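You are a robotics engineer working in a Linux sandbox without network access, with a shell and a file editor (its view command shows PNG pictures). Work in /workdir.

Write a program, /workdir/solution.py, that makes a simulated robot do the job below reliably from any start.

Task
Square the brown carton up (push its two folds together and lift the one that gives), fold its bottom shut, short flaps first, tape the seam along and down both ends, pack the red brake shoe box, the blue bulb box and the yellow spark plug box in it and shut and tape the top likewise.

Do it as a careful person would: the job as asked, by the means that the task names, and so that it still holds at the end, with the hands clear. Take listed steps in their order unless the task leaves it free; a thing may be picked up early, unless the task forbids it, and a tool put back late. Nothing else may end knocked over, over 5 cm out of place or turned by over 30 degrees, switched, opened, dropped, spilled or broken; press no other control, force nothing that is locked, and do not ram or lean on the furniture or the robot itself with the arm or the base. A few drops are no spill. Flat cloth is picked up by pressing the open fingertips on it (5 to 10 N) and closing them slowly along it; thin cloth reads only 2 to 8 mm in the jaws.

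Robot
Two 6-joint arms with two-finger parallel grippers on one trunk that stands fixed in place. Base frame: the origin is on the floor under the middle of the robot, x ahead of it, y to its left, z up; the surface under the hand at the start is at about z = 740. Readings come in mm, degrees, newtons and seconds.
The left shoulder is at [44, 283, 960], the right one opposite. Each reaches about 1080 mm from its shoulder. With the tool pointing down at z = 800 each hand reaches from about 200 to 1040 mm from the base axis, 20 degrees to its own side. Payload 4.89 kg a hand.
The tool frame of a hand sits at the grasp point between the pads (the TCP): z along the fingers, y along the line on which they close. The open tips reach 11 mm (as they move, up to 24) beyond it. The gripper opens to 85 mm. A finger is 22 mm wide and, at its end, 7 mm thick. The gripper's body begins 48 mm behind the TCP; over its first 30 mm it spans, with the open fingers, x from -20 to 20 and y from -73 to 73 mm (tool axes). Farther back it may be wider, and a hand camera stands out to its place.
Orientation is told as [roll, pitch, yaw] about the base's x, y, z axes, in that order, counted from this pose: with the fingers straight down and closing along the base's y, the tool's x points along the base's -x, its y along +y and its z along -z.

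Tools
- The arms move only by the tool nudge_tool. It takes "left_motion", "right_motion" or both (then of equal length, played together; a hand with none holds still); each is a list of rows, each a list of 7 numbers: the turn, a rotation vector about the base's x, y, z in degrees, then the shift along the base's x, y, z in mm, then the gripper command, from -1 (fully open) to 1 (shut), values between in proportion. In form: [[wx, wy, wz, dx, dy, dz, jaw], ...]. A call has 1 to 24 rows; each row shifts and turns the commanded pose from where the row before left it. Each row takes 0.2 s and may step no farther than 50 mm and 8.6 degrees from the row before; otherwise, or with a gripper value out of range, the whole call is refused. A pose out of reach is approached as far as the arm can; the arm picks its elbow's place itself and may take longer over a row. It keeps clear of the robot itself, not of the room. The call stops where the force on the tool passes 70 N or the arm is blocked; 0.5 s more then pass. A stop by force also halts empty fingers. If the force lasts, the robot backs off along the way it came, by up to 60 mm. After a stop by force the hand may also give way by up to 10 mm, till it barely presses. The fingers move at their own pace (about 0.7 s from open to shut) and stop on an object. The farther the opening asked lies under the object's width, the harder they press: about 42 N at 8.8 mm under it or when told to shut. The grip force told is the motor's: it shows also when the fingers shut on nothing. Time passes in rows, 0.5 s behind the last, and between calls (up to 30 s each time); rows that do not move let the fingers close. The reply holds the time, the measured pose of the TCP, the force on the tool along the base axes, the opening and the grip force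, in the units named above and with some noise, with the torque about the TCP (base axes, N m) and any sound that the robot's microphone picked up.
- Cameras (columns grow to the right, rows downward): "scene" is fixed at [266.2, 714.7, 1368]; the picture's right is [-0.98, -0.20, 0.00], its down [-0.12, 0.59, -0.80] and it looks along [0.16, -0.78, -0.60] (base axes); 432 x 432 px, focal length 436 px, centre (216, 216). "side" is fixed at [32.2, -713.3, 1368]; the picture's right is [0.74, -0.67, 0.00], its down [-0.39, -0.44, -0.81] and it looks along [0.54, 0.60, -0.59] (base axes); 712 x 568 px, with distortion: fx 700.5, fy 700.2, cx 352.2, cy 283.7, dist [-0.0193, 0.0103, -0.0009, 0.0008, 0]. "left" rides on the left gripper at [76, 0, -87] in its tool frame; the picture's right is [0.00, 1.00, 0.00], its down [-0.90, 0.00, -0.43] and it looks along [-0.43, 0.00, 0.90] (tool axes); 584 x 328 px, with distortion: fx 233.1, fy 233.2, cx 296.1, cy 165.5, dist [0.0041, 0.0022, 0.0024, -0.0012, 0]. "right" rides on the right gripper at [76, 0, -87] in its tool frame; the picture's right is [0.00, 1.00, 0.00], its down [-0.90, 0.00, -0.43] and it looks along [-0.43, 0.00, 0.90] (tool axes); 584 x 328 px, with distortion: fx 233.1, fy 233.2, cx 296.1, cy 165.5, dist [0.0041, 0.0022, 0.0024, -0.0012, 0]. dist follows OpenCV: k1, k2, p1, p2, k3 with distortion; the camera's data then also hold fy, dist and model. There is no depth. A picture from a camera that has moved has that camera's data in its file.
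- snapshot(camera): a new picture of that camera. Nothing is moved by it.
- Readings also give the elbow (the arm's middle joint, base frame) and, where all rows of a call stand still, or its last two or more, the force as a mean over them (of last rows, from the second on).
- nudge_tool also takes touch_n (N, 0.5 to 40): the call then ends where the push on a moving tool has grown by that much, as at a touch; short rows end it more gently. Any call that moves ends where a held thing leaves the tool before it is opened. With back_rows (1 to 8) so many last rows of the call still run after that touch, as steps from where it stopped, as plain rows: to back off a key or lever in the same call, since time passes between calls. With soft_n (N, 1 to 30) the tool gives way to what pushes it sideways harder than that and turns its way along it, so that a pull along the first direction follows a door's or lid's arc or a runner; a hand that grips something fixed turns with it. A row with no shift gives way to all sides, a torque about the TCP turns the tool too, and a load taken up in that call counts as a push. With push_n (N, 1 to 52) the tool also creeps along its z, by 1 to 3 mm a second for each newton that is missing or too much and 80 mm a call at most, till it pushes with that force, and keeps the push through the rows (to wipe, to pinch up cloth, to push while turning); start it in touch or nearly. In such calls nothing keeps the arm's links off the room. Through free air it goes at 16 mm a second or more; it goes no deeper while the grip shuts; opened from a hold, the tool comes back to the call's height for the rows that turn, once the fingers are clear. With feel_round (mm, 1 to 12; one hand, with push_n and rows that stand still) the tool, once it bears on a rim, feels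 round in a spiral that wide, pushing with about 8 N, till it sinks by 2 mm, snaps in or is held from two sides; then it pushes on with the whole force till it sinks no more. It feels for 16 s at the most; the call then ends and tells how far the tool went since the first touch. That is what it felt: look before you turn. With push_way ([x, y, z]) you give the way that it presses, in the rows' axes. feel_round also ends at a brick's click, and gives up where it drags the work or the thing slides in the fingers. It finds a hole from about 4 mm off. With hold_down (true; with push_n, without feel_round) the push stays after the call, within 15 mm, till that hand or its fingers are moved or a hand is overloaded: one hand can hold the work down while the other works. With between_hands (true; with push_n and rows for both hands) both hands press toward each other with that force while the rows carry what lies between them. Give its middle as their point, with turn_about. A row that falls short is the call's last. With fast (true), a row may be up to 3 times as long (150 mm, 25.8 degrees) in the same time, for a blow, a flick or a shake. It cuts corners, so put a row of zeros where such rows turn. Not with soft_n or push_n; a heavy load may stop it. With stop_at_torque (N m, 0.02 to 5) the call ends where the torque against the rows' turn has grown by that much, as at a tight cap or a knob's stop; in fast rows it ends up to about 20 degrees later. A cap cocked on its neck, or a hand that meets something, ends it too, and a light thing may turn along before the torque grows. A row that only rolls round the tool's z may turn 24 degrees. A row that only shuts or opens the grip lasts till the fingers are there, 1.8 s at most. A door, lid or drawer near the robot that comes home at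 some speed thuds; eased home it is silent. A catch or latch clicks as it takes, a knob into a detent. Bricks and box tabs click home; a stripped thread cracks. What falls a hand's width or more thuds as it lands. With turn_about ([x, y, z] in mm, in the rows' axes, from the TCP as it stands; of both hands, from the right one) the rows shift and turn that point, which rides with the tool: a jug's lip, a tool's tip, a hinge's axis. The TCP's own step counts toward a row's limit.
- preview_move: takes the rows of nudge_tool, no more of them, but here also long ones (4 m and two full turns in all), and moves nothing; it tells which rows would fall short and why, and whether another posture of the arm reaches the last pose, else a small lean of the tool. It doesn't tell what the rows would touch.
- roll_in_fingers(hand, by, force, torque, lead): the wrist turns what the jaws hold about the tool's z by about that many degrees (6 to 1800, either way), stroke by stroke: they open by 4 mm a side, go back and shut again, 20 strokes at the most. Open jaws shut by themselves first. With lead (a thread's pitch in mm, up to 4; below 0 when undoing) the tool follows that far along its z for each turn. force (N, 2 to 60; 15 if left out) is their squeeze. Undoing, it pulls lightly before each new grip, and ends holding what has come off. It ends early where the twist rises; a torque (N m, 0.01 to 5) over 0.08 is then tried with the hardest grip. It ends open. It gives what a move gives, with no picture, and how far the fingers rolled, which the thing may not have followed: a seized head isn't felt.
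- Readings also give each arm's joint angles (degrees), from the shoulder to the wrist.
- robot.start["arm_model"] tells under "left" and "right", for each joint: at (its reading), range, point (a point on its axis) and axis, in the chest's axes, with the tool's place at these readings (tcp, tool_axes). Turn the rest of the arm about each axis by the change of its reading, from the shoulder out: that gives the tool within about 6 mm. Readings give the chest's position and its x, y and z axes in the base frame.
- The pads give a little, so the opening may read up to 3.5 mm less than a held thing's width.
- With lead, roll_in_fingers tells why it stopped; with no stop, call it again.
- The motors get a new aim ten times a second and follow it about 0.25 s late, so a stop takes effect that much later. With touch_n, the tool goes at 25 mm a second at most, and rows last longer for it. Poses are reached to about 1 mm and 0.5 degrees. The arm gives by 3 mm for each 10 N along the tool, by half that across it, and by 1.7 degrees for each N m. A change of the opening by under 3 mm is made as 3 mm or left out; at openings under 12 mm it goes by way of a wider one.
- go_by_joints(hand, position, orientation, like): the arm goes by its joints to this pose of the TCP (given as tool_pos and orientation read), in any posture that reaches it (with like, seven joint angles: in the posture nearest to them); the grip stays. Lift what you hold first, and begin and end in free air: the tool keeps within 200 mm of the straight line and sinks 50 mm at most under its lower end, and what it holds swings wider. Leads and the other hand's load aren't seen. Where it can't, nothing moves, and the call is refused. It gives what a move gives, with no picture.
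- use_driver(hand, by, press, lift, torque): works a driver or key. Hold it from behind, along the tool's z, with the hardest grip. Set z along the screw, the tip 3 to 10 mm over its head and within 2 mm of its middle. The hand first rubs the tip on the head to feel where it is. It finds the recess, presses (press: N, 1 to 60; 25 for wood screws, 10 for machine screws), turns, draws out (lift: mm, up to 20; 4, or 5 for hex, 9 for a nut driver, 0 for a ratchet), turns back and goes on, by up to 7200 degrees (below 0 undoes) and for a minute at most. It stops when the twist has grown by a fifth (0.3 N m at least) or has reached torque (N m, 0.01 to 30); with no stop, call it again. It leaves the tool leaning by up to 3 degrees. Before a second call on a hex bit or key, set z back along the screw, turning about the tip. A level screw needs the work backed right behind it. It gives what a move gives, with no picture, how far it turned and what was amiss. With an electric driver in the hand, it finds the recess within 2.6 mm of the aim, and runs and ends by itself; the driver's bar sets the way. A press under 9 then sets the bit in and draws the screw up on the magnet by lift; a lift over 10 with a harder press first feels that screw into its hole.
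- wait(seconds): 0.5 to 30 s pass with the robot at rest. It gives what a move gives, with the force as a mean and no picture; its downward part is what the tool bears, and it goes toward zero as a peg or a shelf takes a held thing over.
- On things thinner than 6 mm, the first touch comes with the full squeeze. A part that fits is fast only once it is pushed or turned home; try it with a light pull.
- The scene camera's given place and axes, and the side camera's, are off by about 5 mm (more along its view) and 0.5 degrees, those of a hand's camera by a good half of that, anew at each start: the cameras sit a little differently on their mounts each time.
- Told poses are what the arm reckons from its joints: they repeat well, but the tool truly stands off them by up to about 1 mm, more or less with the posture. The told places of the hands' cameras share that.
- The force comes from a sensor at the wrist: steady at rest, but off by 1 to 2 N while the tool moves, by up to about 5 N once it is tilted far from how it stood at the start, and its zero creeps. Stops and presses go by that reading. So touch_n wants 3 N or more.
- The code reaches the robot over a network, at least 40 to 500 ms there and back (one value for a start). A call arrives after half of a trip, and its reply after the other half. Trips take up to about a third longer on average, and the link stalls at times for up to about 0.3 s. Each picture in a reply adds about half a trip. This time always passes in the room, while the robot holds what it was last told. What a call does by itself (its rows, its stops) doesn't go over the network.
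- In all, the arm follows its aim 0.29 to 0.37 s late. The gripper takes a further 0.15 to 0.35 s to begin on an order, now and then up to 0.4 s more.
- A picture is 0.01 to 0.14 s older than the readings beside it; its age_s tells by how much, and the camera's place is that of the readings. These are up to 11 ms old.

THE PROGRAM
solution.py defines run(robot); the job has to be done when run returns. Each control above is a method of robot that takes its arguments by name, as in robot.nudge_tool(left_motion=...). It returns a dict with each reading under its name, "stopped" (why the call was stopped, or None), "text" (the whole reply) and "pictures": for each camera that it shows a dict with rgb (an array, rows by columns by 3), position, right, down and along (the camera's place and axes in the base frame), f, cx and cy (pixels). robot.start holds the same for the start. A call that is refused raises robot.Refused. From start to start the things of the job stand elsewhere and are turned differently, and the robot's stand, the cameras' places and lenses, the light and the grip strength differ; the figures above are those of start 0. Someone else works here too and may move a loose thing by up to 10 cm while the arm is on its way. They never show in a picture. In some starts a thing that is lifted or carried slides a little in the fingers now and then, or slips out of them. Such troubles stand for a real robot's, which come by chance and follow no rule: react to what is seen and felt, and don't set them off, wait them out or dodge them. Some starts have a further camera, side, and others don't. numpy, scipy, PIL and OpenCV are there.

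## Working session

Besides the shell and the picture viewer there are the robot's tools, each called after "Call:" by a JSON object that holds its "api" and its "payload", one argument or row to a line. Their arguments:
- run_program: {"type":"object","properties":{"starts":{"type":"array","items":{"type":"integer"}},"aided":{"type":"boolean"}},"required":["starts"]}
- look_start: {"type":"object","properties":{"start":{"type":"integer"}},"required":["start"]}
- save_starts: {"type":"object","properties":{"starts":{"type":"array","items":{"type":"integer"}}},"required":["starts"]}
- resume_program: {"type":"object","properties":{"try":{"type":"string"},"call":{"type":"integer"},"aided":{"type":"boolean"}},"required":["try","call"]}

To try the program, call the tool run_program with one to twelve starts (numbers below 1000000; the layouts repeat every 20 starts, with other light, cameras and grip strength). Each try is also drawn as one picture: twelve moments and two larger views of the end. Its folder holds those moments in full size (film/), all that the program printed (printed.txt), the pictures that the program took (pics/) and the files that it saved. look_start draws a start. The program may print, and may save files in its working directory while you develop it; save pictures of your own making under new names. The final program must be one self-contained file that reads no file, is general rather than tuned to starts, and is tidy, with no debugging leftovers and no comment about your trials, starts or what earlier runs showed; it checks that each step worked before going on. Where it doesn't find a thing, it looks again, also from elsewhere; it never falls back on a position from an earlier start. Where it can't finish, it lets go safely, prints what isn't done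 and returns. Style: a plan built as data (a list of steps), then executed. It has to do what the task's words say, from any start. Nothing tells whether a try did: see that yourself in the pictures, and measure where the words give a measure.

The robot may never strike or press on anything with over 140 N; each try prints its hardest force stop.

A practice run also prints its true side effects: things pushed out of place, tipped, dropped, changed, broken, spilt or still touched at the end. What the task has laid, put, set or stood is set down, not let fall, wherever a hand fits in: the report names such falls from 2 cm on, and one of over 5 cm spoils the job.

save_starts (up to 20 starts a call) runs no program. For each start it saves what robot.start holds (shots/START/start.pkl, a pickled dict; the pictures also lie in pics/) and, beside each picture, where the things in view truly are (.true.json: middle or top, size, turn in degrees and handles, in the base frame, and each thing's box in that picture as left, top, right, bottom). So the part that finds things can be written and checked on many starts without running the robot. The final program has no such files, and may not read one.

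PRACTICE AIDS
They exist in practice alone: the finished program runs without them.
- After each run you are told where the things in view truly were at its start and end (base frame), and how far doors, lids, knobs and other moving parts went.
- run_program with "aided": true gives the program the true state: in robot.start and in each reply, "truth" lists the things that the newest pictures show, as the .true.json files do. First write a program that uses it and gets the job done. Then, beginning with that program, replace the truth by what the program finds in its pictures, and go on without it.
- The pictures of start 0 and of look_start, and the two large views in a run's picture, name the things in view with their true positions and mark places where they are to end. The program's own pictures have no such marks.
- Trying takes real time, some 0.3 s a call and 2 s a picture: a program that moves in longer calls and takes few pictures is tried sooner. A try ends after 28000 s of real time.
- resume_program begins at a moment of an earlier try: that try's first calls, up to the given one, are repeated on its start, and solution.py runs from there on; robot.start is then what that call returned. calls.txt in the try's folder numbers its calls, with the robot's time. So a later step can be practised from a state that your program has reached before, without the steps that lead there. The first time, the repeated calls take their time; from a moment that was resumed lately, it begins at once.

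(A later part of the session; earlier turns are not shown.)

```bash
cd /workdir; ls; ls dev; wc -l dev/*.py solution.py
```

```text
__pycache__
dev
pics
runs
shots
solution.py
start0
aid.py
aid2.py
bak1
build.sh
core.py
crop.py
dry.py
e_over.py
e_tape.py
geo.py
job.py
layouts.pkl
ld.py
lib.py
lib0.py
mk.sh
mont.py
motion.py
paths.py
places.py
seen.pkl
sight.py
stats.py
t_box.py
t_cal.py
t_map.py
t_place.py
t_see.py
tab.py
things.py
truth.pkl
worlds.pkl
x1.py
x2.py
x3.py
    41 dev/aid.py
   133 dev/aid2.py
   229 dev/core.py
    11 dev/crop.py
    80 dev/dry.py
    31 dev/e_over.py
    15 dev/e_tape.py
    39 dev/geo.py
   469 dev/job.py
    15 dev/ld.py
   117 dev/lib.py
    34 dev/lib0.py
    13 dev/mont.py
   193 dev/motion.py
    65 dev/paths.py
   163 dev/places.py
   187 dev/sight.py
    33 dev/stats.py
    11 dev/t_box.py
    13 dev/t_cal.py
    10 dev/t_map.py
    15 dev/t_place.py
    32 dev/t_see.py
    12 dev/tab.py
   386 dev/things.py
    31 dev/x1.py
    16 dev/x2.py
    17 dev/x3.py
  1627 solution.py
  4038 total
```

```bash
cd /workdir; cat dev/core.py dev/motion.py
```

```text
import itertools

import cv2
import numpy as np
from scipy import ndimage, optimize
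from scipy.spatial.transform import Rotation

X, Y, Z = np.eye(3)
HANDS = ('left', 'right')
OTHER = {'left': 'right', 'right': 'left'}
TABLE = 740.0


# ---------------------------------------------------------------- geometry

def vec(*v):
    return np.array(v, float)


def unit(v):
    v = np.asarray(v, float)
    return v / np.linalg.norm(v, axis=-1, keepdims=True)


def sind(a):
    return np.sin(np.radians(a))


def cosd(a):
    return np.cos(np.radians(a))


def wrap(a, mid=0.0, period=360.0):
    return (a - mid + period / 2) % period - period / 2 + mid


def heading(a):
    return vec(cosd(a), sind(a), 0)


def cross(a, b):
    return a[..., [1, 2, 0]] * b[..., [2, 0, 1]] - a[..., [2, 0, 1]] * b[..., [1, 2, 0]]


def rot(axis, degrees):
    x, y, z = unit(axis)
    K = np.array([[0, -z, y], [z, 0, -x], [-y, x, 0]])
    return np.eye(3) + sind(degrees) * K + (1 - cosd(degrees)) * K @ K


def pose(p=(0, 0, 0), R=np.eye(3)):
    T = np.eye(4)
    T[:3, :3], T[:3, 3] = R, p
    return T


def flat_pose(x, y, yaw, z=TABLE):
    """A level pose, or an array of them."""
    T = np.tile(np.eye(4), np.shape(yaw) + (1, 1))
    T[..., 0, 0] = T[..., 1, 1] = cosd(yaw)
    T[..., 1, 0], T[..., 0, 1] = sind(yaw), -sind(yaw)
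    T[..., 0, 3], T[..., 1, 3], T[..., 2, 3] = x, y, z
    return T


def aim(p, z, x):
    """The pose at p with its z along z and its x as near as can be to x."""
    z = unit(z)
    x = unit(x - z * (x @ z))
    return pose(p, np.column_stack([x, cross(z, x), z]))


def shifted(T, d):
    return pose(T[:3, 3] + d, T[:3, :3])


def place(T, points):
    """Points given in the frame T (or in each of an array of frames), in the outer frame."""
    points = np.asarray(points, float)
    return points @ np.swapaxes(T[..., :3, :3], -1, -2) + (T[..., None, :3, 3] if T.ndim > 2 else T[:3, 3])


def inv(T):
    return np.linalg.inv(T)


def turn_between(A, B):
    return Rotation.from_matrix(B[:3, :3] @ A[:3, :3].T).as_rotvec(degrees=True)


def blend(A, B, t):
    R = Rotation.from_rotvec(turn_between(A, B) * t, degrees=True).as_matrix()
    return pose(A[:3, 3] + (B[:3, 3] - A[:3, 3]) * t, R @ A[:3, :3])


def apart(A, B):
    """Distance in mm and angle in degrees between two poses."""
    return np.linalg.norm(A[:3, 3] - B[:3, 3]), np.linalg.norm(turn_between(A, B))


def yaw_of(T):
    return np.degrees(np.arctan2(T[..., 1, 0], T[..., 0, 0]))


def slide(A, B, t):
    """The level pose a fraction t of the way from A to B; B may be an array of poses."""
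    x, y = np.moveaxis(A[:2, 3] + t * (B[..., :2, 3] - A[:2, 3]), -1, 0)
    return flat_pose(x, y, yaw_of(A) + t * wrap(yaw_of(B) - yaw_of(A)))


# ---------------------------------------------------------------- the arms

SHOULDER = vec(60, -420, 960)
UPPER_ARM, FOREARM, SIDE_STEP, WRIST, HAND = 425.0, 392.0, 134.0, 100.0, 242.0
JOINT_RANGE = np.array([[-160, 160], [-88, 105], [14, 158], [-60, 266], [16, 150], [-170, 170]], float)
MIRROR = np.diag([1.0, -1.0, 1.0, 1.0])


def joints_for(hand, T):
    """Joint angles (elbow up) for an array of tool poses; nan where out of reach."""
    T = MIRROR @ T @ MIRROR if hand == 'left' else np.asarray(T)
    x, z = T[..., :3, 0], T[..., :3, 2]
    w = T[..., :3, 3] - HAND * z - SHOULDER
    with np.errstate(invalid='ignore', divide='ignore'):
        q1 = np.arctan2(w[..., 1], w[..., 0]) - np.arcsin(SIDE_STEP / np.hypot(w[..., 0], w[..., 1]))
        out = np.stack([np.cos(q1), np.sin(q1), 0 * q1], -1)
        side = cross(Z, out)
        q5 = np.arccos((z * side).sum(-1))
        d = unit(cross(z, side))
        far, high = ((w - WRIST * d) * out).sum(-1), (w - WRIST * d)[..., 2]
        q3 = np.arccos((far ** 2 + high ** 2 - UPPER_ARM ** 2 - FOREARM ** 2) / (2 * UPPER_ARM * FOREARM))
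        q2 = np.arctan2(far, high) - np.arctan2(FOREARM * np.sin(q3), UPPER_ARM + FOREARM * np.cos(q3))
        q4 = q2 + q3 + np.arctan2(d[..., 2], (d * out).sum(-1))
        q6 = np.arctan2((cross(x, d) * z).sum(-1), -(d * x).sum(-1))
    return wrap(np.degrees(np.stack([q1, q2, q3, q4, q5, q6], -1)), JOINT_RANGE.mean(1))


def skeleton(hand, q):
    """The tool poses and the link spheres (centres, radii) for an array of joint angles."""
    q1, q2, q3, q4, q5, q6 = np.radians(q).T[:, :, None]
    out = np.cos(q1) * X + np.sin(q1) * Y
    side = cross(Z, out)
    elbow = SHOULDER + UPPER_ARM * (np.sin(q2) * out + np.cos(q2) * Z)
    wrist = elbow + FOREARM * (np.sin(q2 + q3) * out + np.cos(q2 + q3) * Z)
    d = np.cos(q2 + q3 - q4) * out - np.sin(q2 + q3 - q4) * Z
    z = np.cos(q5) * side + np.sin(q5) * cross(side, d)
    x = -np.cos(q6) * d - np.sin(q6) * cross(z, d)
    knee = wrist + SIDE_STEP * side
    hub = knee + WRIST * d
    T = np.tile(np.eye(4), (len(q), 1, 1))
    T[:, :3] = np.stack([x, cross(z, x), z, hub + HAND * z], -1)
    foot = SHOULDER + 0 * out
    links = [(foot - 100 * Z, foot + 20 * Z, 66, 2), (foot + 138 * side, elbow + 138 * side, 62, 7),
             (elbow + 175 * side + (foot - elbow) / 28, elbow, 72, 1),
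             (elbow + 70 * side, elbow + 20 * side, 60, 2), (elbow + 7 * side, wrist + 7 * side, 46, 8),
             (wrist - 8 * side, knee, 43, 4), (knee - 18 * d, hub, 43, 3), (hub - 16 * z, hub + 135 * z, 43, 5)]
    centres = np.stack([a + (b - a) * t for a, b, _, n in links for t in np.linspace(0, 1, n)], 1)
    radii = np.concatenate([[r] * n for _, _, r, n in links])
    if hand == 'left':
        return MIRROR @ T @ MIRROR, centres * vec(1, -1, 1), radii
    return T, centres, radii


def tip_length(width):
    """How far the fingertips reach beyond the TCP at an opening."""
    return np.sqrt(56.8 ** 2 - (width / 2 - 5.44) ** 2) - 32.2


def hand_spheres(width):
    """Rows of x, y, z, radius in the tool frame: palm, camera, cable box, knuckles and fingers."""
    tip = tip_length(width)
    side = [(24, -82, 22), (45 + width / 9, -74, 20), (width / 2 + 17, tip - 52, 18),
            (width / 2 + 5, tip - 28, 11), (width / 2 + 4, tip - 9, 9)]
    return np.array([(0, 0, -68, 22), (86, 0, -98, 20), (54, 0, -114, 15), (-42, 0, -101, 25)]
                    + [(0, s * y, z, r) for y, z, r in side for s in (-1, 1)], float)


class Block:
    """A box-shaped obstacle: the pose of its middle and its half sizes."""

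    def __init__(self, T, half):
        self.T, self.half = T, np.asarray(half, float)

    def distance(self, points):
        d = np.abs((points - self.T[:3, 3]) @ self.T[:3, :3]) - self.half
        return np.linalg.norm(np.maximum(d, 0), axis=-1) + np.minimum(d.max(-1), 0)


TRUNK = {'plate': Block(pose((25, 0, 700)), (140, 572, 97)),
         'mast': Block(pose((-87, 0, 1150)), (32, 32, 360)),
         'head': Block(pose((-40, 0, 1520)), (60, 125, 60))}


def arm_spheres(hand, q, extra):
    """Link spheres followed by the spheres `extra`, which ride on the tool."""
    T, centres, radii = skeleton(hand, q)
    return np.concatenate([centres, place(T, extra[:, :3])], 1), np.concatenate([radii, extra[:, 3]])


def gap(a, b):
    """The least gap between two sets of spheres, for each moment."""
    squares = (a[0] ** 2).sum(-1)[:, :, None] + (b[0] ** 2).sum(-1)[:, None] - 2 * a[0] @ b[0].transpose(0, 2, 1)
    return (np.sqrt(np.abs(squares)) - a[1][:, None] - b[1]).min((1, 2))


def clearances(hand, q, extra, blocks):
    """For each row of joint angles, the room in mm to each block, to the arm itself and to the joints' stops."""
    centres, radii = arm_spheres(hand, q, extra)
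    room = {name: (b.distance(centres[:, 3:]) - radii[3:]).min(1) for name, b in {**TRUNK, **blocks}.items()}

    def part(first, last=None):
        return centres[:, first:last], radii[first:last]

    room['itself'] = np.minimum(gap(part(0, 8), part(20)), gap(part(10, 20), part(30))) + 12
    room['joints'] = 8 * np.minimum(q - JOINT_RANGE[:, 0], JOINT_RANGE[:, 1] - q).min(1)
    return {name: np.nan_to_num(r, nan=-999.0) for name, r in room.items()}


def least_room(tasks, blocks):
    """`tasks` gives for one hand or both an array of poses [choice, moment] and the spheres that ride on the
    tool. Returns the least clearance of each choice."""
    rooms, bodies = [], []
    for hand, (poses, extra) in tasks.items():
        q = joints_for(hand, poses.reshape(-1, 4, 4))
        rooms += clearances(hand, q, extra, blocks).values()
        bodies.append(arm_spheres(hand, q, extra))
    if len(bodies) == 2:
        rooms.append(np.nan_to_num(gap(*bodies), nan=-999.0))
    return np.min(rooms, 0).reshape(poses.shape[:-2]).min(-1)


# ---------------------------------------------------------------- moving

class Trouble(Exception):
    """A step did not work out."""


JOINT_SWEEP = vec(1.6, 1.6, 1.2, 0.8, 0.8, 0.5)
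DOWN = np.diag([-1.0, 1.0, -1.0])
SHUT, WIDE, FINGER = 0.0, 85.0, 22.0
NO_LOAD = np.zeros((0, 4))
REST = {'left': pose((400, 330, 1150), DOWN), 'right': pose((400, -520, 1150), DOWN)}


class Arms:
    """The two arms: their commanded poses, their readings, and moves that keep clear of the known things."""

    def __init__(self, robot):
        self.robot, self.read = robot, dict(robot.start)
        self.aim = {h: self.pose(h) for h in HANDS}
        self.jaw = {h: SHUT if self.read[h + '_finger_force'] > 10 else min(self.width(h), WIDE) for h in HANDS}
        self.load = {h: NO_LOAD for h in HANDS}
        self.blocks = {'table': Block(pose((700, 0, TABLE - 100)), (540, 1200, 100))}
        self.random = np.random.default_rng(0)
        self.sounds = ''

    def note(self, reply):
        self.read.update(reply)
        self.sounds += str(reply.get('heard') or '')

    def pose(self, hand):
        R = Rotation.from_euler('xyz', self.read[hand + '_orientation'], degrees=True).as_matrix()
        return pose(self.read[hand + '_tool_pos'], R @ DOWN)

    def force(self, hand):
        return np.array(self.read[hand + '_wrist_force'], float)

    def torque(self, hand):
        return np.array(self.read[hand + '_wrist_torque'], float)

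    def width(self, hand):
        return self.read[hand + '_grip_width']

    def wait(self, seconds=0.5):
        self.note(self.robot.wait(seconds=seconds))

    def run(self, paths, step=45.0, turn=8.0, **options):
        """Play the hands' lists of poses together. False if the robot stopped early."""
        paths = {h: [p] if np.ndim(p) == 2 else list(p) for h, p in paths.items()}
        at, moments = {h: self.aim[h] for h in paths}, []
        for goals in zip(*paths.values()):
            goals = dict(zip(paths, goals))
            n = int(max(np.ceil(np.max(np.divide(apart(at[h], goals[h]), (step, turn))) - 1e-6) for h in paths))
            n = max(n, 1)
            moments += [{h: blend(at[h], goals[h], (i + 1) / n) for h in paths} for i in range(n)]
            at = goals
        while moments:
            rows = {h: [] for h in paths}
            for moment in moments[:24]:
                for h, T in moment.items():
                    row = [*turn_between(self.aim[h], T), *(T - self.aim[h])[:3, 3], 1 - 2 * self.jaw[h] / WIDE]
                    rows[h].append([float(x) for x in row])
                    self.aim[h] = T
            self.note(self.robot.nudge_tool(**{h + '_motion': r for h, r in rows.items()}, **options))
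            if 'out of reach' in self.read['text']:
                self.read['stopped'] = self.read['stopped'] or 'a pose was out of reach'
            stopped = self.read['stopped']
            if not stopped:
                moments = moments[24:]
                continue
            self.aim = {h: self.pose(h) for h in HANDS}
            if 'held thing' not in stopped or any(len(self.load[h]) for h in paths):
                return False
            # Empty fingers have merely parted from what they were pushing: go on from here.
            done = np.argmin([sum(sum(apart(self.aim[h], m[h])) for h in paths) for m in moments[:24]])
            return self.run({h: [m[h] for m in moments[done:]] for h in paths}, step, turn, **options)
        return True

    def move(self, paths, **options):
        if not self.run(paths, **options):
            raise Trouble('a move was stopped: ' + self.read['stopped'])

    def shift(self, hand, d, **options):
        self.move({hand: shifted(self.aim[hand], d)}, **options)

    def touch(self, hand, goal, newtons=4.0, step=4.0):
        """Go toward a pose till something is felt. Returns the distance that was left to go."""
        self.run({hand: goal}, step=step, touch_n=newtons)
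        return apart(self.aim[hand], goal)[0]

    def hold_down(self, hand, newtons):
        """Press straight down, and keep pressing till the hand is moved again."""
        self.move({hand: [self.aim[hand]] * 8}, push_n=newtons, push_way=[0, 0, -1], hold_down=True)
        self.aim[hand] = self.pose(hand)

    def grip(self, hand, width):
        self.jaw[hand] = width
        self.move({hand: self.aim[hand]})

    def spheres(self, hand):
        return np.vstack([hand_spheres(min(max(self.jaw[hand], self.width(hand)), WIDE)), self.load[hand]])

    def between_arms(self, hand, q):
        """The gap between one arm at these joint angles and the other where it is."""
        other = OTHER[hand]
        still = arm_spheres(other, joints_for(other, self.aim[other][None]), self.spheres(other))
        return np.nan_to_num(gap(arm_spheres(hand, q, self.spheres(hand)), still), nan=999.0)

    def room(self, hand, q):
        return np.array([*clearances(hand, q, self.spheres(hand), self.blocks).values(), self.between_arms(hand, q)])

    def easiest(self, hand, choices):
        """The index of the list of poses with room enough whose first is the least way off."""
        choices = np.array(choices)
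        room = least_room({hand: (choices, self.spheres(hand))}, self.blocks)
        way = np.abs(joints_for(hand, choices[:, 0]) - joints_for(hand, self.aim[hand][None])) @ JOINT_SWEEP
        if room.max() < 0:
            raise Trouble('the %s hand cannot get there' % hand)
        return int(np.nanargmax(10 * np.minimum(room, 40) - way))

    def go(self, goals):
        """Take the hands to their poses one after the other; an arm that is in the way goes to rest first."""
        def free(hand):
            return self.between_arms(hand, joints_for(hand, goals[hand][None]))[0]

        for hand in sorted(goals, key=free, reverse=True):
            if free(hand) < 12:
                self.travel(OTHER[hand], REST[OTHER[hand]])
            self.travel(hand, goals[hand])

    def travel(self, hand, goal, margin=30.0):
        """Take a hand to a pose along a way that keeps clear of everything known."""
        ends = joints_for(hand, np.array([self.aim[hand], goal]))
        if not (np.abs(ends[1] - JOINT_RANGE.mean(1)) <= np.ptp(JOINT_RANGE, axis=1) / 2).all():
            raise Trouble('a pose is out of reach of the %s hand' % hand)
        at_ends = self.room(hand, ends) - 4

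        def line(a, b, fine):
            return np.linspace(a, b, int(np.abs((b - a) * JOINT_SWEEP).max() / fine) + 2)

        def free(a, b):
            q = line(a, b, 3.0)
            away = np.abs(q[:, None] - ends).max(-1).T
            need = np.minimum(margin, (at_ends[:, :, None] + 0.8 * away).min(1))
            return (self.room(hand, q) >= need).all()

        way = self.find_way(hand, ends, free)
        for a, b in zip(way, way[1:]):
            self.move({hand: self.thin(skeleton(hand, line(a, b, 1.0))[0]) + [goal] * 2 * (b is way[-1])})
        # Rows are steps from a commanded pose, so what the arm stands off in free air is taken out here.
        if np.max(np.divide(apart(self.pose(hand), goal), (1.0, 0.4))) > 1:
            self.aim[hand] = self.pose(hand)
            self.move({hand: [goal] * 2})

    def find_way(self, hand, ends, free):
        """Corners of a free way in joint space: straight, over the top, or by two growing trees."""
        start, goal = ends
        lifted = [joints_for(hand, np.array([shifted(T, up * Z) for T in skeleton(hand, ends)[0]]))
                  for up in (70, 150, 250)]
        ways = [[start, goal]] + [[start, *q[part], goal] for q in lifted if not np.isnan(q).any()
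                                  for part in ([0], [1], [0, 1])]
        for way in ways:
            if all(free(a, b) for a, b in zip(way, way[1:])):
                return way
        trees = [[[start]], [[goal]]]
        for i in range(1500):
            grown, other = trees[i % 2], trees[1 - i % 2]
            target = start + (goal - start) * self.random.random() + self.random.normal(0, 20 + i / 40, 6)
            branch = min(grown, key=lambda b: np.linalg.norm(b[-1] - target))
            tip = branch[-1] + (target - branch[-1]) * min(1, 25 / np.linalg.norm(target - branch[-1]))
            if not free(branch[-1], tip):
                continue
            grown.append(branch + [tip])
            nearest = min(other, key=lambda b: np.linalg.norm(b[-1] - tip))
            if free(nearest[-1], tip):
                way = (grown[-1] + nearest[::-1])[::-1 if i % 2 else 1]
                short = [0]
                while short[-1] < len(way) - 1:
                    k = short[-1]
                    short.append(next(j for j in range(len(way) - 1, k, -1) if j == k + 1 or free(way[k], way[j])))
                return [way[k] for k in short]
        raise Trouble('no free way for the %s hand' % hand)

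    @staticmethod
    def thin(poses):
        """As few of these closely spaced poses as one row each allows."""
        kept = [poses[0]]
        for T, following in zip(poses[1:], poses[2:]):
            distance, angle = apart(kept[-1], following)
            if distance > 44 or angle > 7.9:
                kept.append(T)
        return kept[1:] + [poses[-1]]
```

```bash
cd /workdir; cat dev/job.py
```

```text
# ---------------------------------------------------------------- the job

ROLLER_PUSH, HOLDING_PUSH = 7.0, 24.0
CLEAR_HEIGHT = TABLE + 215
TRIES = 4


def survey_views(hand):
    side, y = (1, 130) if hand == 'left' else (-1, -440)
    return [view(vec(380, y, 1270), (350, y, TABLE), -X),
            view(vec(520, y - side * 40, 1200), (480, y - side * 160, TABLE), side * Y),
            view(vec(440, y - side * 110, 1200), (500, y - side * 40, TABLE), -side * Y),
            view(vec(420, y, 1270), (760, y, TABLE), -X)]


def by_hand(hands, poses):
    """A pose or a list of poses for each of two hands, from an array [hand] or [moment, hand]."""
    return dict(zip(hands, np.moveaxis(np.array(poses), -3, 0)))


class Job(Arms):
    """The steps of the plan. Each raises Trouble where it did not work out, and may then be tried again."""

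    def __init__(self, robot):
        super().__init__(robot)
        self.blocks['shelf'] = Block(pose((940, 0, 1470)), (200, 1000, 100))
        self.mounts, self.tints = {h: np.eye(4) for h in HANDS}, {}
        self.carton, self.gun, self.boxes = Carton(), Gun(), {hue: Box(hue) for hue in BOX_SIZES}
        self.held = {}
        self.turning = self.closing = self.way = None

    def attempt(self, step, *details):
        """Run a step once. Returns what went wrong, or None."""
        try:
            step(self, *details)
        except (Trouble, self.robot.Refused) as trouble:
            return str(trouble)
        return None

    def do(self, name, step, *details):
        """Run a step till it works, letting go after each failure. False if it never does."""
        for _ in range(TRIES):
            trouble = self.attempt(step, *details)
            if trouble is None:
                return True
            print('Could not %s: %s.' % (name, trouble))
            if all(self.attempt(Job.let_go) for _ in range(2)):
                return False
        return False

    def let_go(self):
        """Ease off whatever the hands press on, lift them clear, and put back what they hold."""
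        self.wait()
        self.aim = {h: self.pose(h) for h in HANDS}
        pressing = [h for h in HANDS if np.linalg.norm(self.force(h)) > 12]
        if len(pressing) == 2:
            self.run({h: shifted(self.aim[h], -15 * Z) for h in HANDS}, step=3, touch_n=4)
        if pressing:
            self.run({h: shifted(self.aim[h], 22 * unit(self.force(h))) for h in pressing}, step=5)
        for hand, thing in list(self.held.items()):
            if self.width(hand) < thing.width - 5:
                thing.place = flat_pose(*(self.aim[hand] @ inv(thing.hold))[:2, 3], yaw_of(thing.place))
                self.forget(thing)
        for hand in HANDS:
            spheres = self.spheres(hand)
            lowest = (place(self.aim[hand], spheres[:, :3])[:, 2] - spheres[:, 3]).min()
            if lowest < CLEAR_HEIGHT:
                self.touch(hand, shifted(self.aim[hand], (CLEAR_HEIGHT - lowest) * Z), 20, 5)
        for thing in list(self.held.values()):
            self.put_back(thing)

    def rest(self):
        self.go(REST)

    # ------------------------------------------------------------ looking

    def snapshot(self, hand):
        return self.robot.snapshot(camera=hand)['pictures'][hand]

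    def look(self, hands):
        return [Picture(self.snapshot(h), self.tints[h], self.mounts[h]) for h in hands]

    def survey(self):
        """Look over the table from several sides, check the cameras against each other, and find the things."""
        shots = {h: [] for h in HANDS}
        for views in zip(*map(survey_views, HANDS)):
            self.go(dict(zip(HANDS, views)))
            for h in HANDS:
                shots[h].append(self.snapshot(h))
        self.tints = {h: table_colour(np.vstack([shot['rgb'] for shot in shots[h]])) for h in HANDS}
        pictures = [Picture(shot, self.tints[h], self.mounts[h]) for h in HANDS for shot in shots[h]]
        calibrate(pictures, list(self.mounts.values()))
        for thing in (self.carton, self.gun, *self.boxes.values()):
            if not thing.spot(pictures):
                self.search(thing)
            self.blocks[thing.name] = thing
        self.carton.tell_sides(pictures)
        ground = self.blocks['ground'] = Ground(pictures, self.carton, self.gun)
        self.blocks['shelf'] = Block(pose((ground.back - 45, 0, 1470)), (210, 1000, 100))
        leaflet = Thing('leaflet', LEAFLET, 'white', (1e4, 3e5), 0.3, 90)
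        if leaflet.spot(pictures):
            self.blocks['leaflet'] = Block(leaflet.place @ LEAFLET_FOOT @ pose((10, 0, 149)), (10, 210, 149))

    def search(self, thing):
        """Look for a thing all over the table with the free hands."""
        for hand in [h for h in HANDS if h not in self.held]:
            pictures = []
            for T in survey_views(hand):
                self.go({hand: T})
                pictures += self.look([hand])
            if thing.spot(pictures, within=np.inf):
                return
        raise Trouble('the %s was not found' % thing.name)

    def close_in(self, thing, hovers, shapes=None):
        """Take hands to their poses over a thing and look at it from there; follow it if it has been moved."""
        for _ in range(4):
            goals, before = hovers(), thing.place
            self.go(goals)
            if not thing.spot(self.look(HANDS if thing is self.carton else goals), shapes=shapes):
                self.search(thing)
            elif np.max(np.divide(apart(before, thing.place), (8, 4))) < 1:
                return
        raise Trouble('the %s does not stay put' % thing.name)

    def over(self, hand, frame, height):
        """A pose for a picture from over a frame, with the hand turned as suits the arm."""
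        views = [[view(place(frame, (x, y, height)), frame[:3, 3], heading(a))]
                 for x, y in ((0, 0), (-70, 0), (70, 0), (0, 70), (0, -70)) for a in range(0, 360, 45)]
        return views[self.easiest(hand, views)][0]

    def clutter(self):
        return {name: block for name, block in self.blocks.items() if block is not self.carton}

    # ------------------------------------------------------------ handling

    def reach(self, goals, newtons=7.0):
        """Go through these poses, expecting to feel less than that force."""
        if not self.run(goals, step=5, touch_n=newtons):
            raise Trouble('something was in the way')

    def squeeze(self, hands, goals, axis):
        """Take two hands toward each other; the force that each of them then feels."""
        self.wait()
        before = [self.force(h) for h in hands]
        self.move(by_hand(hands, goals), step=5)
        return [abs((self.force(h) - f) @ axis) for h, f in zip(hands, before)]

    def take(self, thing):
        hand = thing.hand

        def grip(at):
            return at @ thing.body @ thing.grip

        def hover():
            twins = thing.twins(thing.place)
            thing.place = twins[self.easiest(hand, [[backed(grip(T), 100)] for T in twins])]
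            self.jaw[hand] = thing.opening
            return {hand: backed(grip(thing.place), 100)}

        self.close_in(thing, hover)
        self.move({hand: backed(grip(thing.place), 45)})
        if self.touch(hand, grip(thing.place), 9, 5) > 6:
            raise Trouble('something was in the way')
        self.grip(hand, thing.squeeze)
        if abs(self.width(hand) - thing.width) > 5:
            self.grip(hand, thing.opening)
            raise Trouble('the %s was not caught' % thing.name)
        thing.hold, thing.zero = inv(thing.place @ thing.body) @ self.aim[hand], None
        thing.home = thing.place if thing.home is None else thing.home
        self.held[hand], self.load[hand] = self.blocks.pop(thing.name), riding(thing.spheres, thing.grip)
        self.check_hold(thing)
        self.shift(hand, 120 * Z, step=15)
        self.check_hold(thing)

    def check_hold(self, thing):
        if abs(self.width(thing.hand) - thing.width) > 5:
            raise Trouble('the %s has slipped out of the fingers' % thing.name)
        thing.see_hold(self.look([thing.hand])[0], self.pose(thing.hand))

    def forget(self, thing):
        """The thing is no longer in the hand."""
        self.load[thing.hand], self.blocks[thing.name] = NO_LOAD, self.held.pop(thing.hand)

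    def set_down(self, thing, goal, opening):
        """Lower a held thing till it rests, at about this pose of the tool, and open the fingers."""
        self.touch(thing.hand, shifted(goal, -12 * Z), 3.5, 3)
        if abs(self.width(thing.hand) - thing.width) > 5:
            raise Trouble('the %s has slipped out of the fingers' % thing.name)
        self.forget(thing)
        self.grip(thing.hand, opening)

    def put_back(self, thing):
        def grip():
            return thing.place @ thing.body @ thing.hold

        hand, thing.place = thing.hand, thing.home
        self.go({hand: shifted(grip(), 120 * Z)})
        self.check_hold(thing)
        self.move({hand: shifted(grip(), 20 * Z)}, step=20)
        self.set_down(thing, grip(), thing.opening)
        self.move({hand: backed(self.aim[hand], 100)}, step=20)
        thing.spot(self.look([hand]))
        thing.home = None

    # ------------------------------------------------------------ the carton

    def square(self):
        """Push the two folds together, lift the one that gives, and bend it over till the creases have set."""
        carton, ground = self.carton, self.blocks['ground']
        goal, mirrored = squaring_place(carton.place, ground, self.clutter())
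        hands = HANDS[::-1] if mirrored else HANDS
        low, rising = hands

        def hands_at(angles):
            return lifting_hands(carton.place, goal, angles, mirrored)

        def spread(up):
            poses, u = hands_at([FLAT])[0], carton.place[:3, 0]
            free = [ground.beside(place(T, cuboid((-11, 11), (-40, 0, 40), (0,)))).min() for T in poses]
            gaps = 16 + np.clip(np.array(free) - 20, 8, 22)
            return by_hand(hands, [shifted(T, s * g * u + up * Z) for T, s, g in zip(poses, (-1, 1), gaps)])

        self.jaw = {low: 60.0, rising: 50.0}
        self.close_in(carton, lambda: spread(60))
        self.move(spread(35))
        self.reach(spread(0))
        if min(self.squeeze(hands, hands_at([FLAT]), carton.place[:3, 0])) < 15:
            raise Trouble('the folds were not caught')
        self.move(by_hand(hands, hands_at([*np.arange(6, 61, 2), *np.arange(62, 95, 1.5)])))
        away = shifted(backed(self.aim[low], 60), -25 * goal[:3, 0])
        self.move({low: [away, shifted(away, 200 * Z)]})
        self.move({rising: hands_at(np.arange(95, 138, 2))[:, 1]})
        self.wait(3.5)
        self.move({rising: hands_at(np.arange(134, 100, -4))[:, 1]})
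        self.shift(rising, 15 * goal[:3, 0] + 20 * Z, step=5)
        self.shift(rising, 50 * goal[:3, 0] + 60 * Z, step=15)
        self.turning = carton.place = goal @ pose((8, 0, 0), rot(Z, 180 * mirrored))
        carton.reshape(90, 90 if mirrored else -90, carton.folds)
        self.closing = closing_place(self.turning, ground, self.clutter())

    def well_placed(self):
        """Whether the carton stands at its place, or near it with room enough."""
        off = np.max(np.divide(apart(self.carton.place, self.closing), (6, 2.5)))
        tests = closing_tests(self.blocks['ground'], self.clutter())
        return off < 1 or off < 8 and min(test(self.carton.place[None])[0] for test in tests) > 2

    def stand(self, end):
        """Turn the carton, a quarter at a time, till it stands at its place with this end up."""
        carton = self.carton

        def best_tilt(start, goal, roll, quarter):
            tilts = np.arange(-45, 46, 15) - quarter / 2
            rooms = [carrying_room(start, goal[None], roll, quarter, t, carton.folds, self.clutter())[0] for t in tilts]
            return max(zip(np.minimum(rooms, ENOUGH) - np.abs(tilts + quarter / 2) / 10, tilts))

        for _ in range(6):
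            to_go = wrap(ROLL_WITH_END_UP[end] - carton.roll)
            if not to_go and self.well_placed():
                return
            plans = []
            for quarters in ([[-90, -90], [90, 90]] if abs(to_go) > 90 else [[to_go]]):
                for rolls in (quarters, quarters + [0], [0] + quarters, [0] + quarters + [0]):
                    for between in (self.turning, self.closing):
                        stops = [carton.place] + [between] * (len(rolls) - 1) + [self.closing]
                        legs = [(a, b, carton.roll + sum(rolls[:i]), q)
                                for i, (a, b, q) in enumerate(zip(stops, stops[1:], rolls))]
                        rooms, tilts = zip(*[best_tilt(*leg) for leg in legs])
                        plans.append((min(*rooms, 15) - 3 * len(legs), stops[1], rolls[0], tilts[0]))
            self.carry(*max(plans, key=lambda plan: plan[0])[1:])
        raise Trouble('the carton does not stand at its place')

    def carry(self, goal, quarter, tilt):
        """Clamp the carton by its end walls, roll it by `quarter` on its way to the goal, and set it down."""
        carton = self.carton
        before, after = (middle_height(carton.roll + q, carton.folds) for q in (0, quarter))
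        self.jaw = {h: 70.0 for h in HANDS}
        self.close_in(carton, lambda: by_hand(HANDS, carton.place @ clamp_hover(before, tilt)))
        self.move(by_hand(HANDS, carton.place @ clamp_hands(before, tilt, 15)), step=15)
        forces = self.squeeze(HANDS, carton.place @ clamp_hands(before, tilt, -8), carton.place[:3, 0])
        if min(forces) < 10:
            raise Trouble('the carton was not caught')
        self.move(by_hand(HANDS, carrying_hands(carton.place, goal, carton.roll, quarter, tilt, carton.folds,
                                                np.linspace(0, 1, 16))), step=20)
        clamped = min(abs(self.force(h) @ goal[:3, 0]) for h in HANDS) > 10
        shapes = [(90, wrap(carton.roll + q), carton.folds) for q in ([quarter] if clamped else [quarter, 0])]
        carton.place = goal
        carton.reshape(*shapes[0])
        self.move(by_hand(HANDS, [goal @ clamp_hands(after, tilt + quarter, g) for g in (-8, 5)]), step=4)
        self.move(by_hand(HANDS, goal @ clamp_hover(after, tilt + quarter)), step=20)
        if not carton.spot(self.look(HANDS), shapes=shapes):
            raise Trouble('the carton is not where it was set down')

    def fold(self, end, kind):
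        """Fold two facing flaps in, and hold them till their creases have set."""
        carton, rest = self.carton, RESTS_AT[end, kind]
        self.stand(end)
        hands = folding_hands(carton.place, end, kind, self.clutter())
        first, second = hands

        def hands_at(angles, gap_mm=0.0, up=0.0, which=HANDS):
            poses = by_hand(hands, [carton.rim(end) @ pose(up * Z) @ flap_hands(kind, a, gap_mm) for a in angles])
            return {h: poses[h] for h in which}

        def push(which, start, stop):
            if not start:
                self.move(hands_at([0], 20, 30, which))
                self.reach(hands_at([0], 20, 0, which))
            self.reach(hands_at(np.linspace(start, stop, 12), which=which), 25)

        self.jaw = {h: 50.0 for h in HANDS}
        self.close_in(carton, lambda: {h: T[0] for h, T in hands_at([0], 20, 60).items()})
        if (end, kind) == (TOP, LONG_FLAPS):
            # The short flaps stand proud here, and a long flap would jam against their edges.
            self.jaw[second] = WIDE
            self.move({second: [carton.rim(end) @ keeping_hand(up) for up in (125, 50)]}, step=25)
            self.reach({second: carton.rim(end) @ keeping_hand(-10)}, 12)
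            push([first], 0, COVERING)
            self.move({second: carton.rim(end) @ keeping_hand(125)}, step=25)
            self.jaw[second] = 50.0
            self.move(hands_at([0], 20, 60, [second]))
            push([second], 0, COVERING)
            push(hands, COVERING, PUSHED_TO[end, kind])
        else:
            push(hands, 0, PUSHED_TO[end, kind])
        self.wait(5)
        self.move(hands_at(np.linspace(PUSHED_TO[end, kind], rest - 30, 9)), step=20)
        self.move(hands_at([rest - 30], 10, 80))
        carton.reshape(*carton.folded((end, kind), rest))
        shapes = [carton.shape] + [carton.folded((end, kind, side), 0) for side in (0, 1)]
        if not carton.spot(self.look(HANDS), shapes=shapes) or carton.folds[end, kind].min() < rest:
            raise Trouble('a flap is not folded in')

    # ------------------------------------------------------------ the tape

    def hold_flaps(self, rim, hold, angles):
        """Press both long flaps shut, and the carton on the table, with two fingertips of the left hand."""
        for angle in angles:
            T, self.jaw['left'] = holding_hand(*hold, angle)
            self.move({'left': rim @ T}, step=10)
        self.hold_down('left', HOLDING_PUSH)
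        if apart(self.aim['left'], rim @ T)[0] > 12:
            raise Trouble('the flaps are not under the fingers')

    def roll(self, rim, start, stop, way, lean):
        """Press the roller on and roll it along with an even push; yields each place that it gets to."""
        def roller(point, depth):
            return rim @ gun_at(*(point + depth * vec(*way)), lean) @ self.gun.hold

        def lacking():
            return ROLLER_PUSH + (self.force('right') - unloaded) @ rim[:3, :3] @ vec(way[0], 0, way[1])

        self.move({'right': roller(start, -16)}, step=20)
        self.wait()
        unloaded, self.sounds = self.force('right'), ''
        depth = 24 - self.touch('right', roller(start, 24), 4, 3)
        if depth > 22:
            raise Trouble('the roller did not meet the carton')
        self.move({'right': roller(start, depth)})
        for _ in range(6):
            if abs(lacking()) > 1.2:
                depth += np.clip(lacking() / 3, -2, 2)
                self.move({'right': roller(start, depth)})
        for point in np.linspace(start, stop, int(np.linalg.norm(np.subtract(stop, start)) / 20) + 2)[1:]:
            self.move({'right': roller(point, depth)}, step=6)
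            depth += np.clip(lacking() / 7, -1.5, 1.5)
            if np.linalg.norm(point - start) > 45 + 45 * self.sounds.count('rip'):
                raise Trouble('no tape is heard coming off the roll')
            yield point + depth * vec(*way)

    def tape(self, end):
        """Lay one strip up the first end, along the seam and down the second end."""
        carton, gun = self.carton, self.gun

        def guide(*stops):
            self.move({'right': [rim @ gun_at(*stop) @ gun.hold for stop in stops]}, step=15)

        self.stand(end)
        sprung, shut = carton.maybe = carton.folded((end, LONG_FLAPS), RESTS_AT[end, LONG_FLAPS]), carton.folded(end, 90)
        self.jaw['left'] = WIDE
        self.close_in(carton, lambda: {'left': carton.rim(end) @ shifted(holding_hand(*FIRST_HOLD, 45)[0], 60 * Z)})
        self.hold_flaps(carton.rim(end), FIRST_HOLD, (45, 55, 64, 73, 82, 91))
        self.close_in(carton, lambda: {'right': self.over('right', carton.rim(end), 280)}, [shut])
        carton.reshape(*sprung)
        rim = carton.rim(end)
        self.take(gun)
        self.travel('right', rim @ gun_at(*GUN_ARRIVES) @ gun.hold)
        self.check_hold(gun)
        guide((GUN_ARRIVES[0], FIRST_END[0][1], GUN_ARRIVES[2]))
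        list(self.roll(rim, *FIRST_END))
        guide((-AT_END - 12, -4, 5), (-AT_END - 12, 32, 5))
        seam = self.roll(rim, *SEAM)
        next(along for along, _ in seam if along > FIRST_HOLD_UNTIL - 5)
        carton.reshape(*shut)
        self.shift('left', 25 * Z, step=10)
        self.move({'left': shifted(backed(self.aim['left'], 120), -60 * rim[:3, 1])})
        next(along for along, _ in seam if along > SECOND_HOLD_FROM - 5)
        T, self.jaw['left'] = holding_hand(*SECOND_HOLD)
        self.travel('left', rim @ shifted(T, 50 * Z))
        self.hold_flaps(rim, SECOND_HOLD, [90])
        rim = shifted(rim, (list(seam)[-1][1] - ON_SEAM) * Z)
        guide((120, ON_SEAM + 12, SEAM[3]), (AT_END + 16, ON_SEAM + 8, -45), (AT_END + 16, -6, SECOND_END[3]))
        list(self.roll(rim, *SECOND_END))
        guide((AT_END + 25, -56, SECOND_END[3]), GUN_LEAVES)
        self.shift('left', 60 * Z, step=15)
        self.put_back(gun)
        self.check_tape(end)

    def check_tape(self, end):
        """Look at the seam from over both ends."""
        carton = self.carton
        hands = folding_hands(carton.place, end, SHORT_FLAPS, self.clutter())
        self.jaw = {h: WIDE for h in HANDS}
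        self.go(by_hand(hands, carton.rim(end) @ pose(60 * Z) @ flap_hands(SHORT_FLAPS, 0, 20)))
        pictures = self.look(HANDS)
        if not carton.spot(pictures, shapes=[carton.shape]) or min(carton.tape_seen(end, pictures)) < 0.7:
            raise Trouble('the tape does not cover the seam and both ends')
        carton.maybe = []

    # ------------------------------------------------------------ the boxes

    def pack(self, hue):
        box, carton = self.boxes[hue], self.carton

        def hands():
            return carton.place @ packing_hands(hue, box.size, self.way)

        if self.way is None:
            self.way = max(range(4), key=lambda way: packing_room(carton.place[None], way, self.clutter()))
        self.take(box)
        self.close_in(carton, lambda: {'left': hands()[0]})
        self.check_hold(box)
        above, inside, over, down = hands()
        self.reach({'left': [inside, over, shifted(down, 16 * Z)]}, 10)
        self.set_down(box, down, box.width + 8)
        self.move({'left': [over, inside, above]}, step=20)
        body = carton.place @ packed_pose(hue, box.size, self.way)
        box.place = flat_pose(*body[:2, 3], yaw_of(body))
        if not box.spot(self.look(['left']), 40, [(2 * CARD, box.on_side)]):
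            raise Trouble('the %s is not in the carton' % box.name)
        del self.blocks[box.name]


PLAN = [('look over the table', Job.survey),
        ('square the carton up', Job.square),
        ('stand it bottom up', Job.stand, BOTTOM),
        ('fold the short bottom flaps', Job.fold, BOTTOM, SHORT_FLAPS),
        ('fold the long bottom flaps', Job.fold, BOTTOM, LONG_FLAPS),
        ('tape the bottom', Job.tape, BOTTOM),
        ('stand it upright', Job.stand, TOP),
        ('pack the red brake shoe box', Job.pack, 'red'),
        ('pack the blue bulb box', Job.pack, 'blue'),
        ('pack the yellow spark plug box', Job.pack, 'yellow'),
        ('fold the short top flaps', Job.fold, TOP, SHORT_FLAPS),
        ('fold the long top flaps', Job.fold, TOP, LONG_FLAPS),
        ('tape the top', Job.tape, TOP),
        ('take the hands away', Job.rest)]


def run(robot):
    job = Job(robot)
    for number, entry in enumerate(PLAN):
        if not job.do(*entry):
            print('Not done: %s.' % '; '.join(name for name, *_ in PLAN[number:-1]))
            job.attempt(Job.rest)
            return
    print('The carton is packed, shut and taped.')
```

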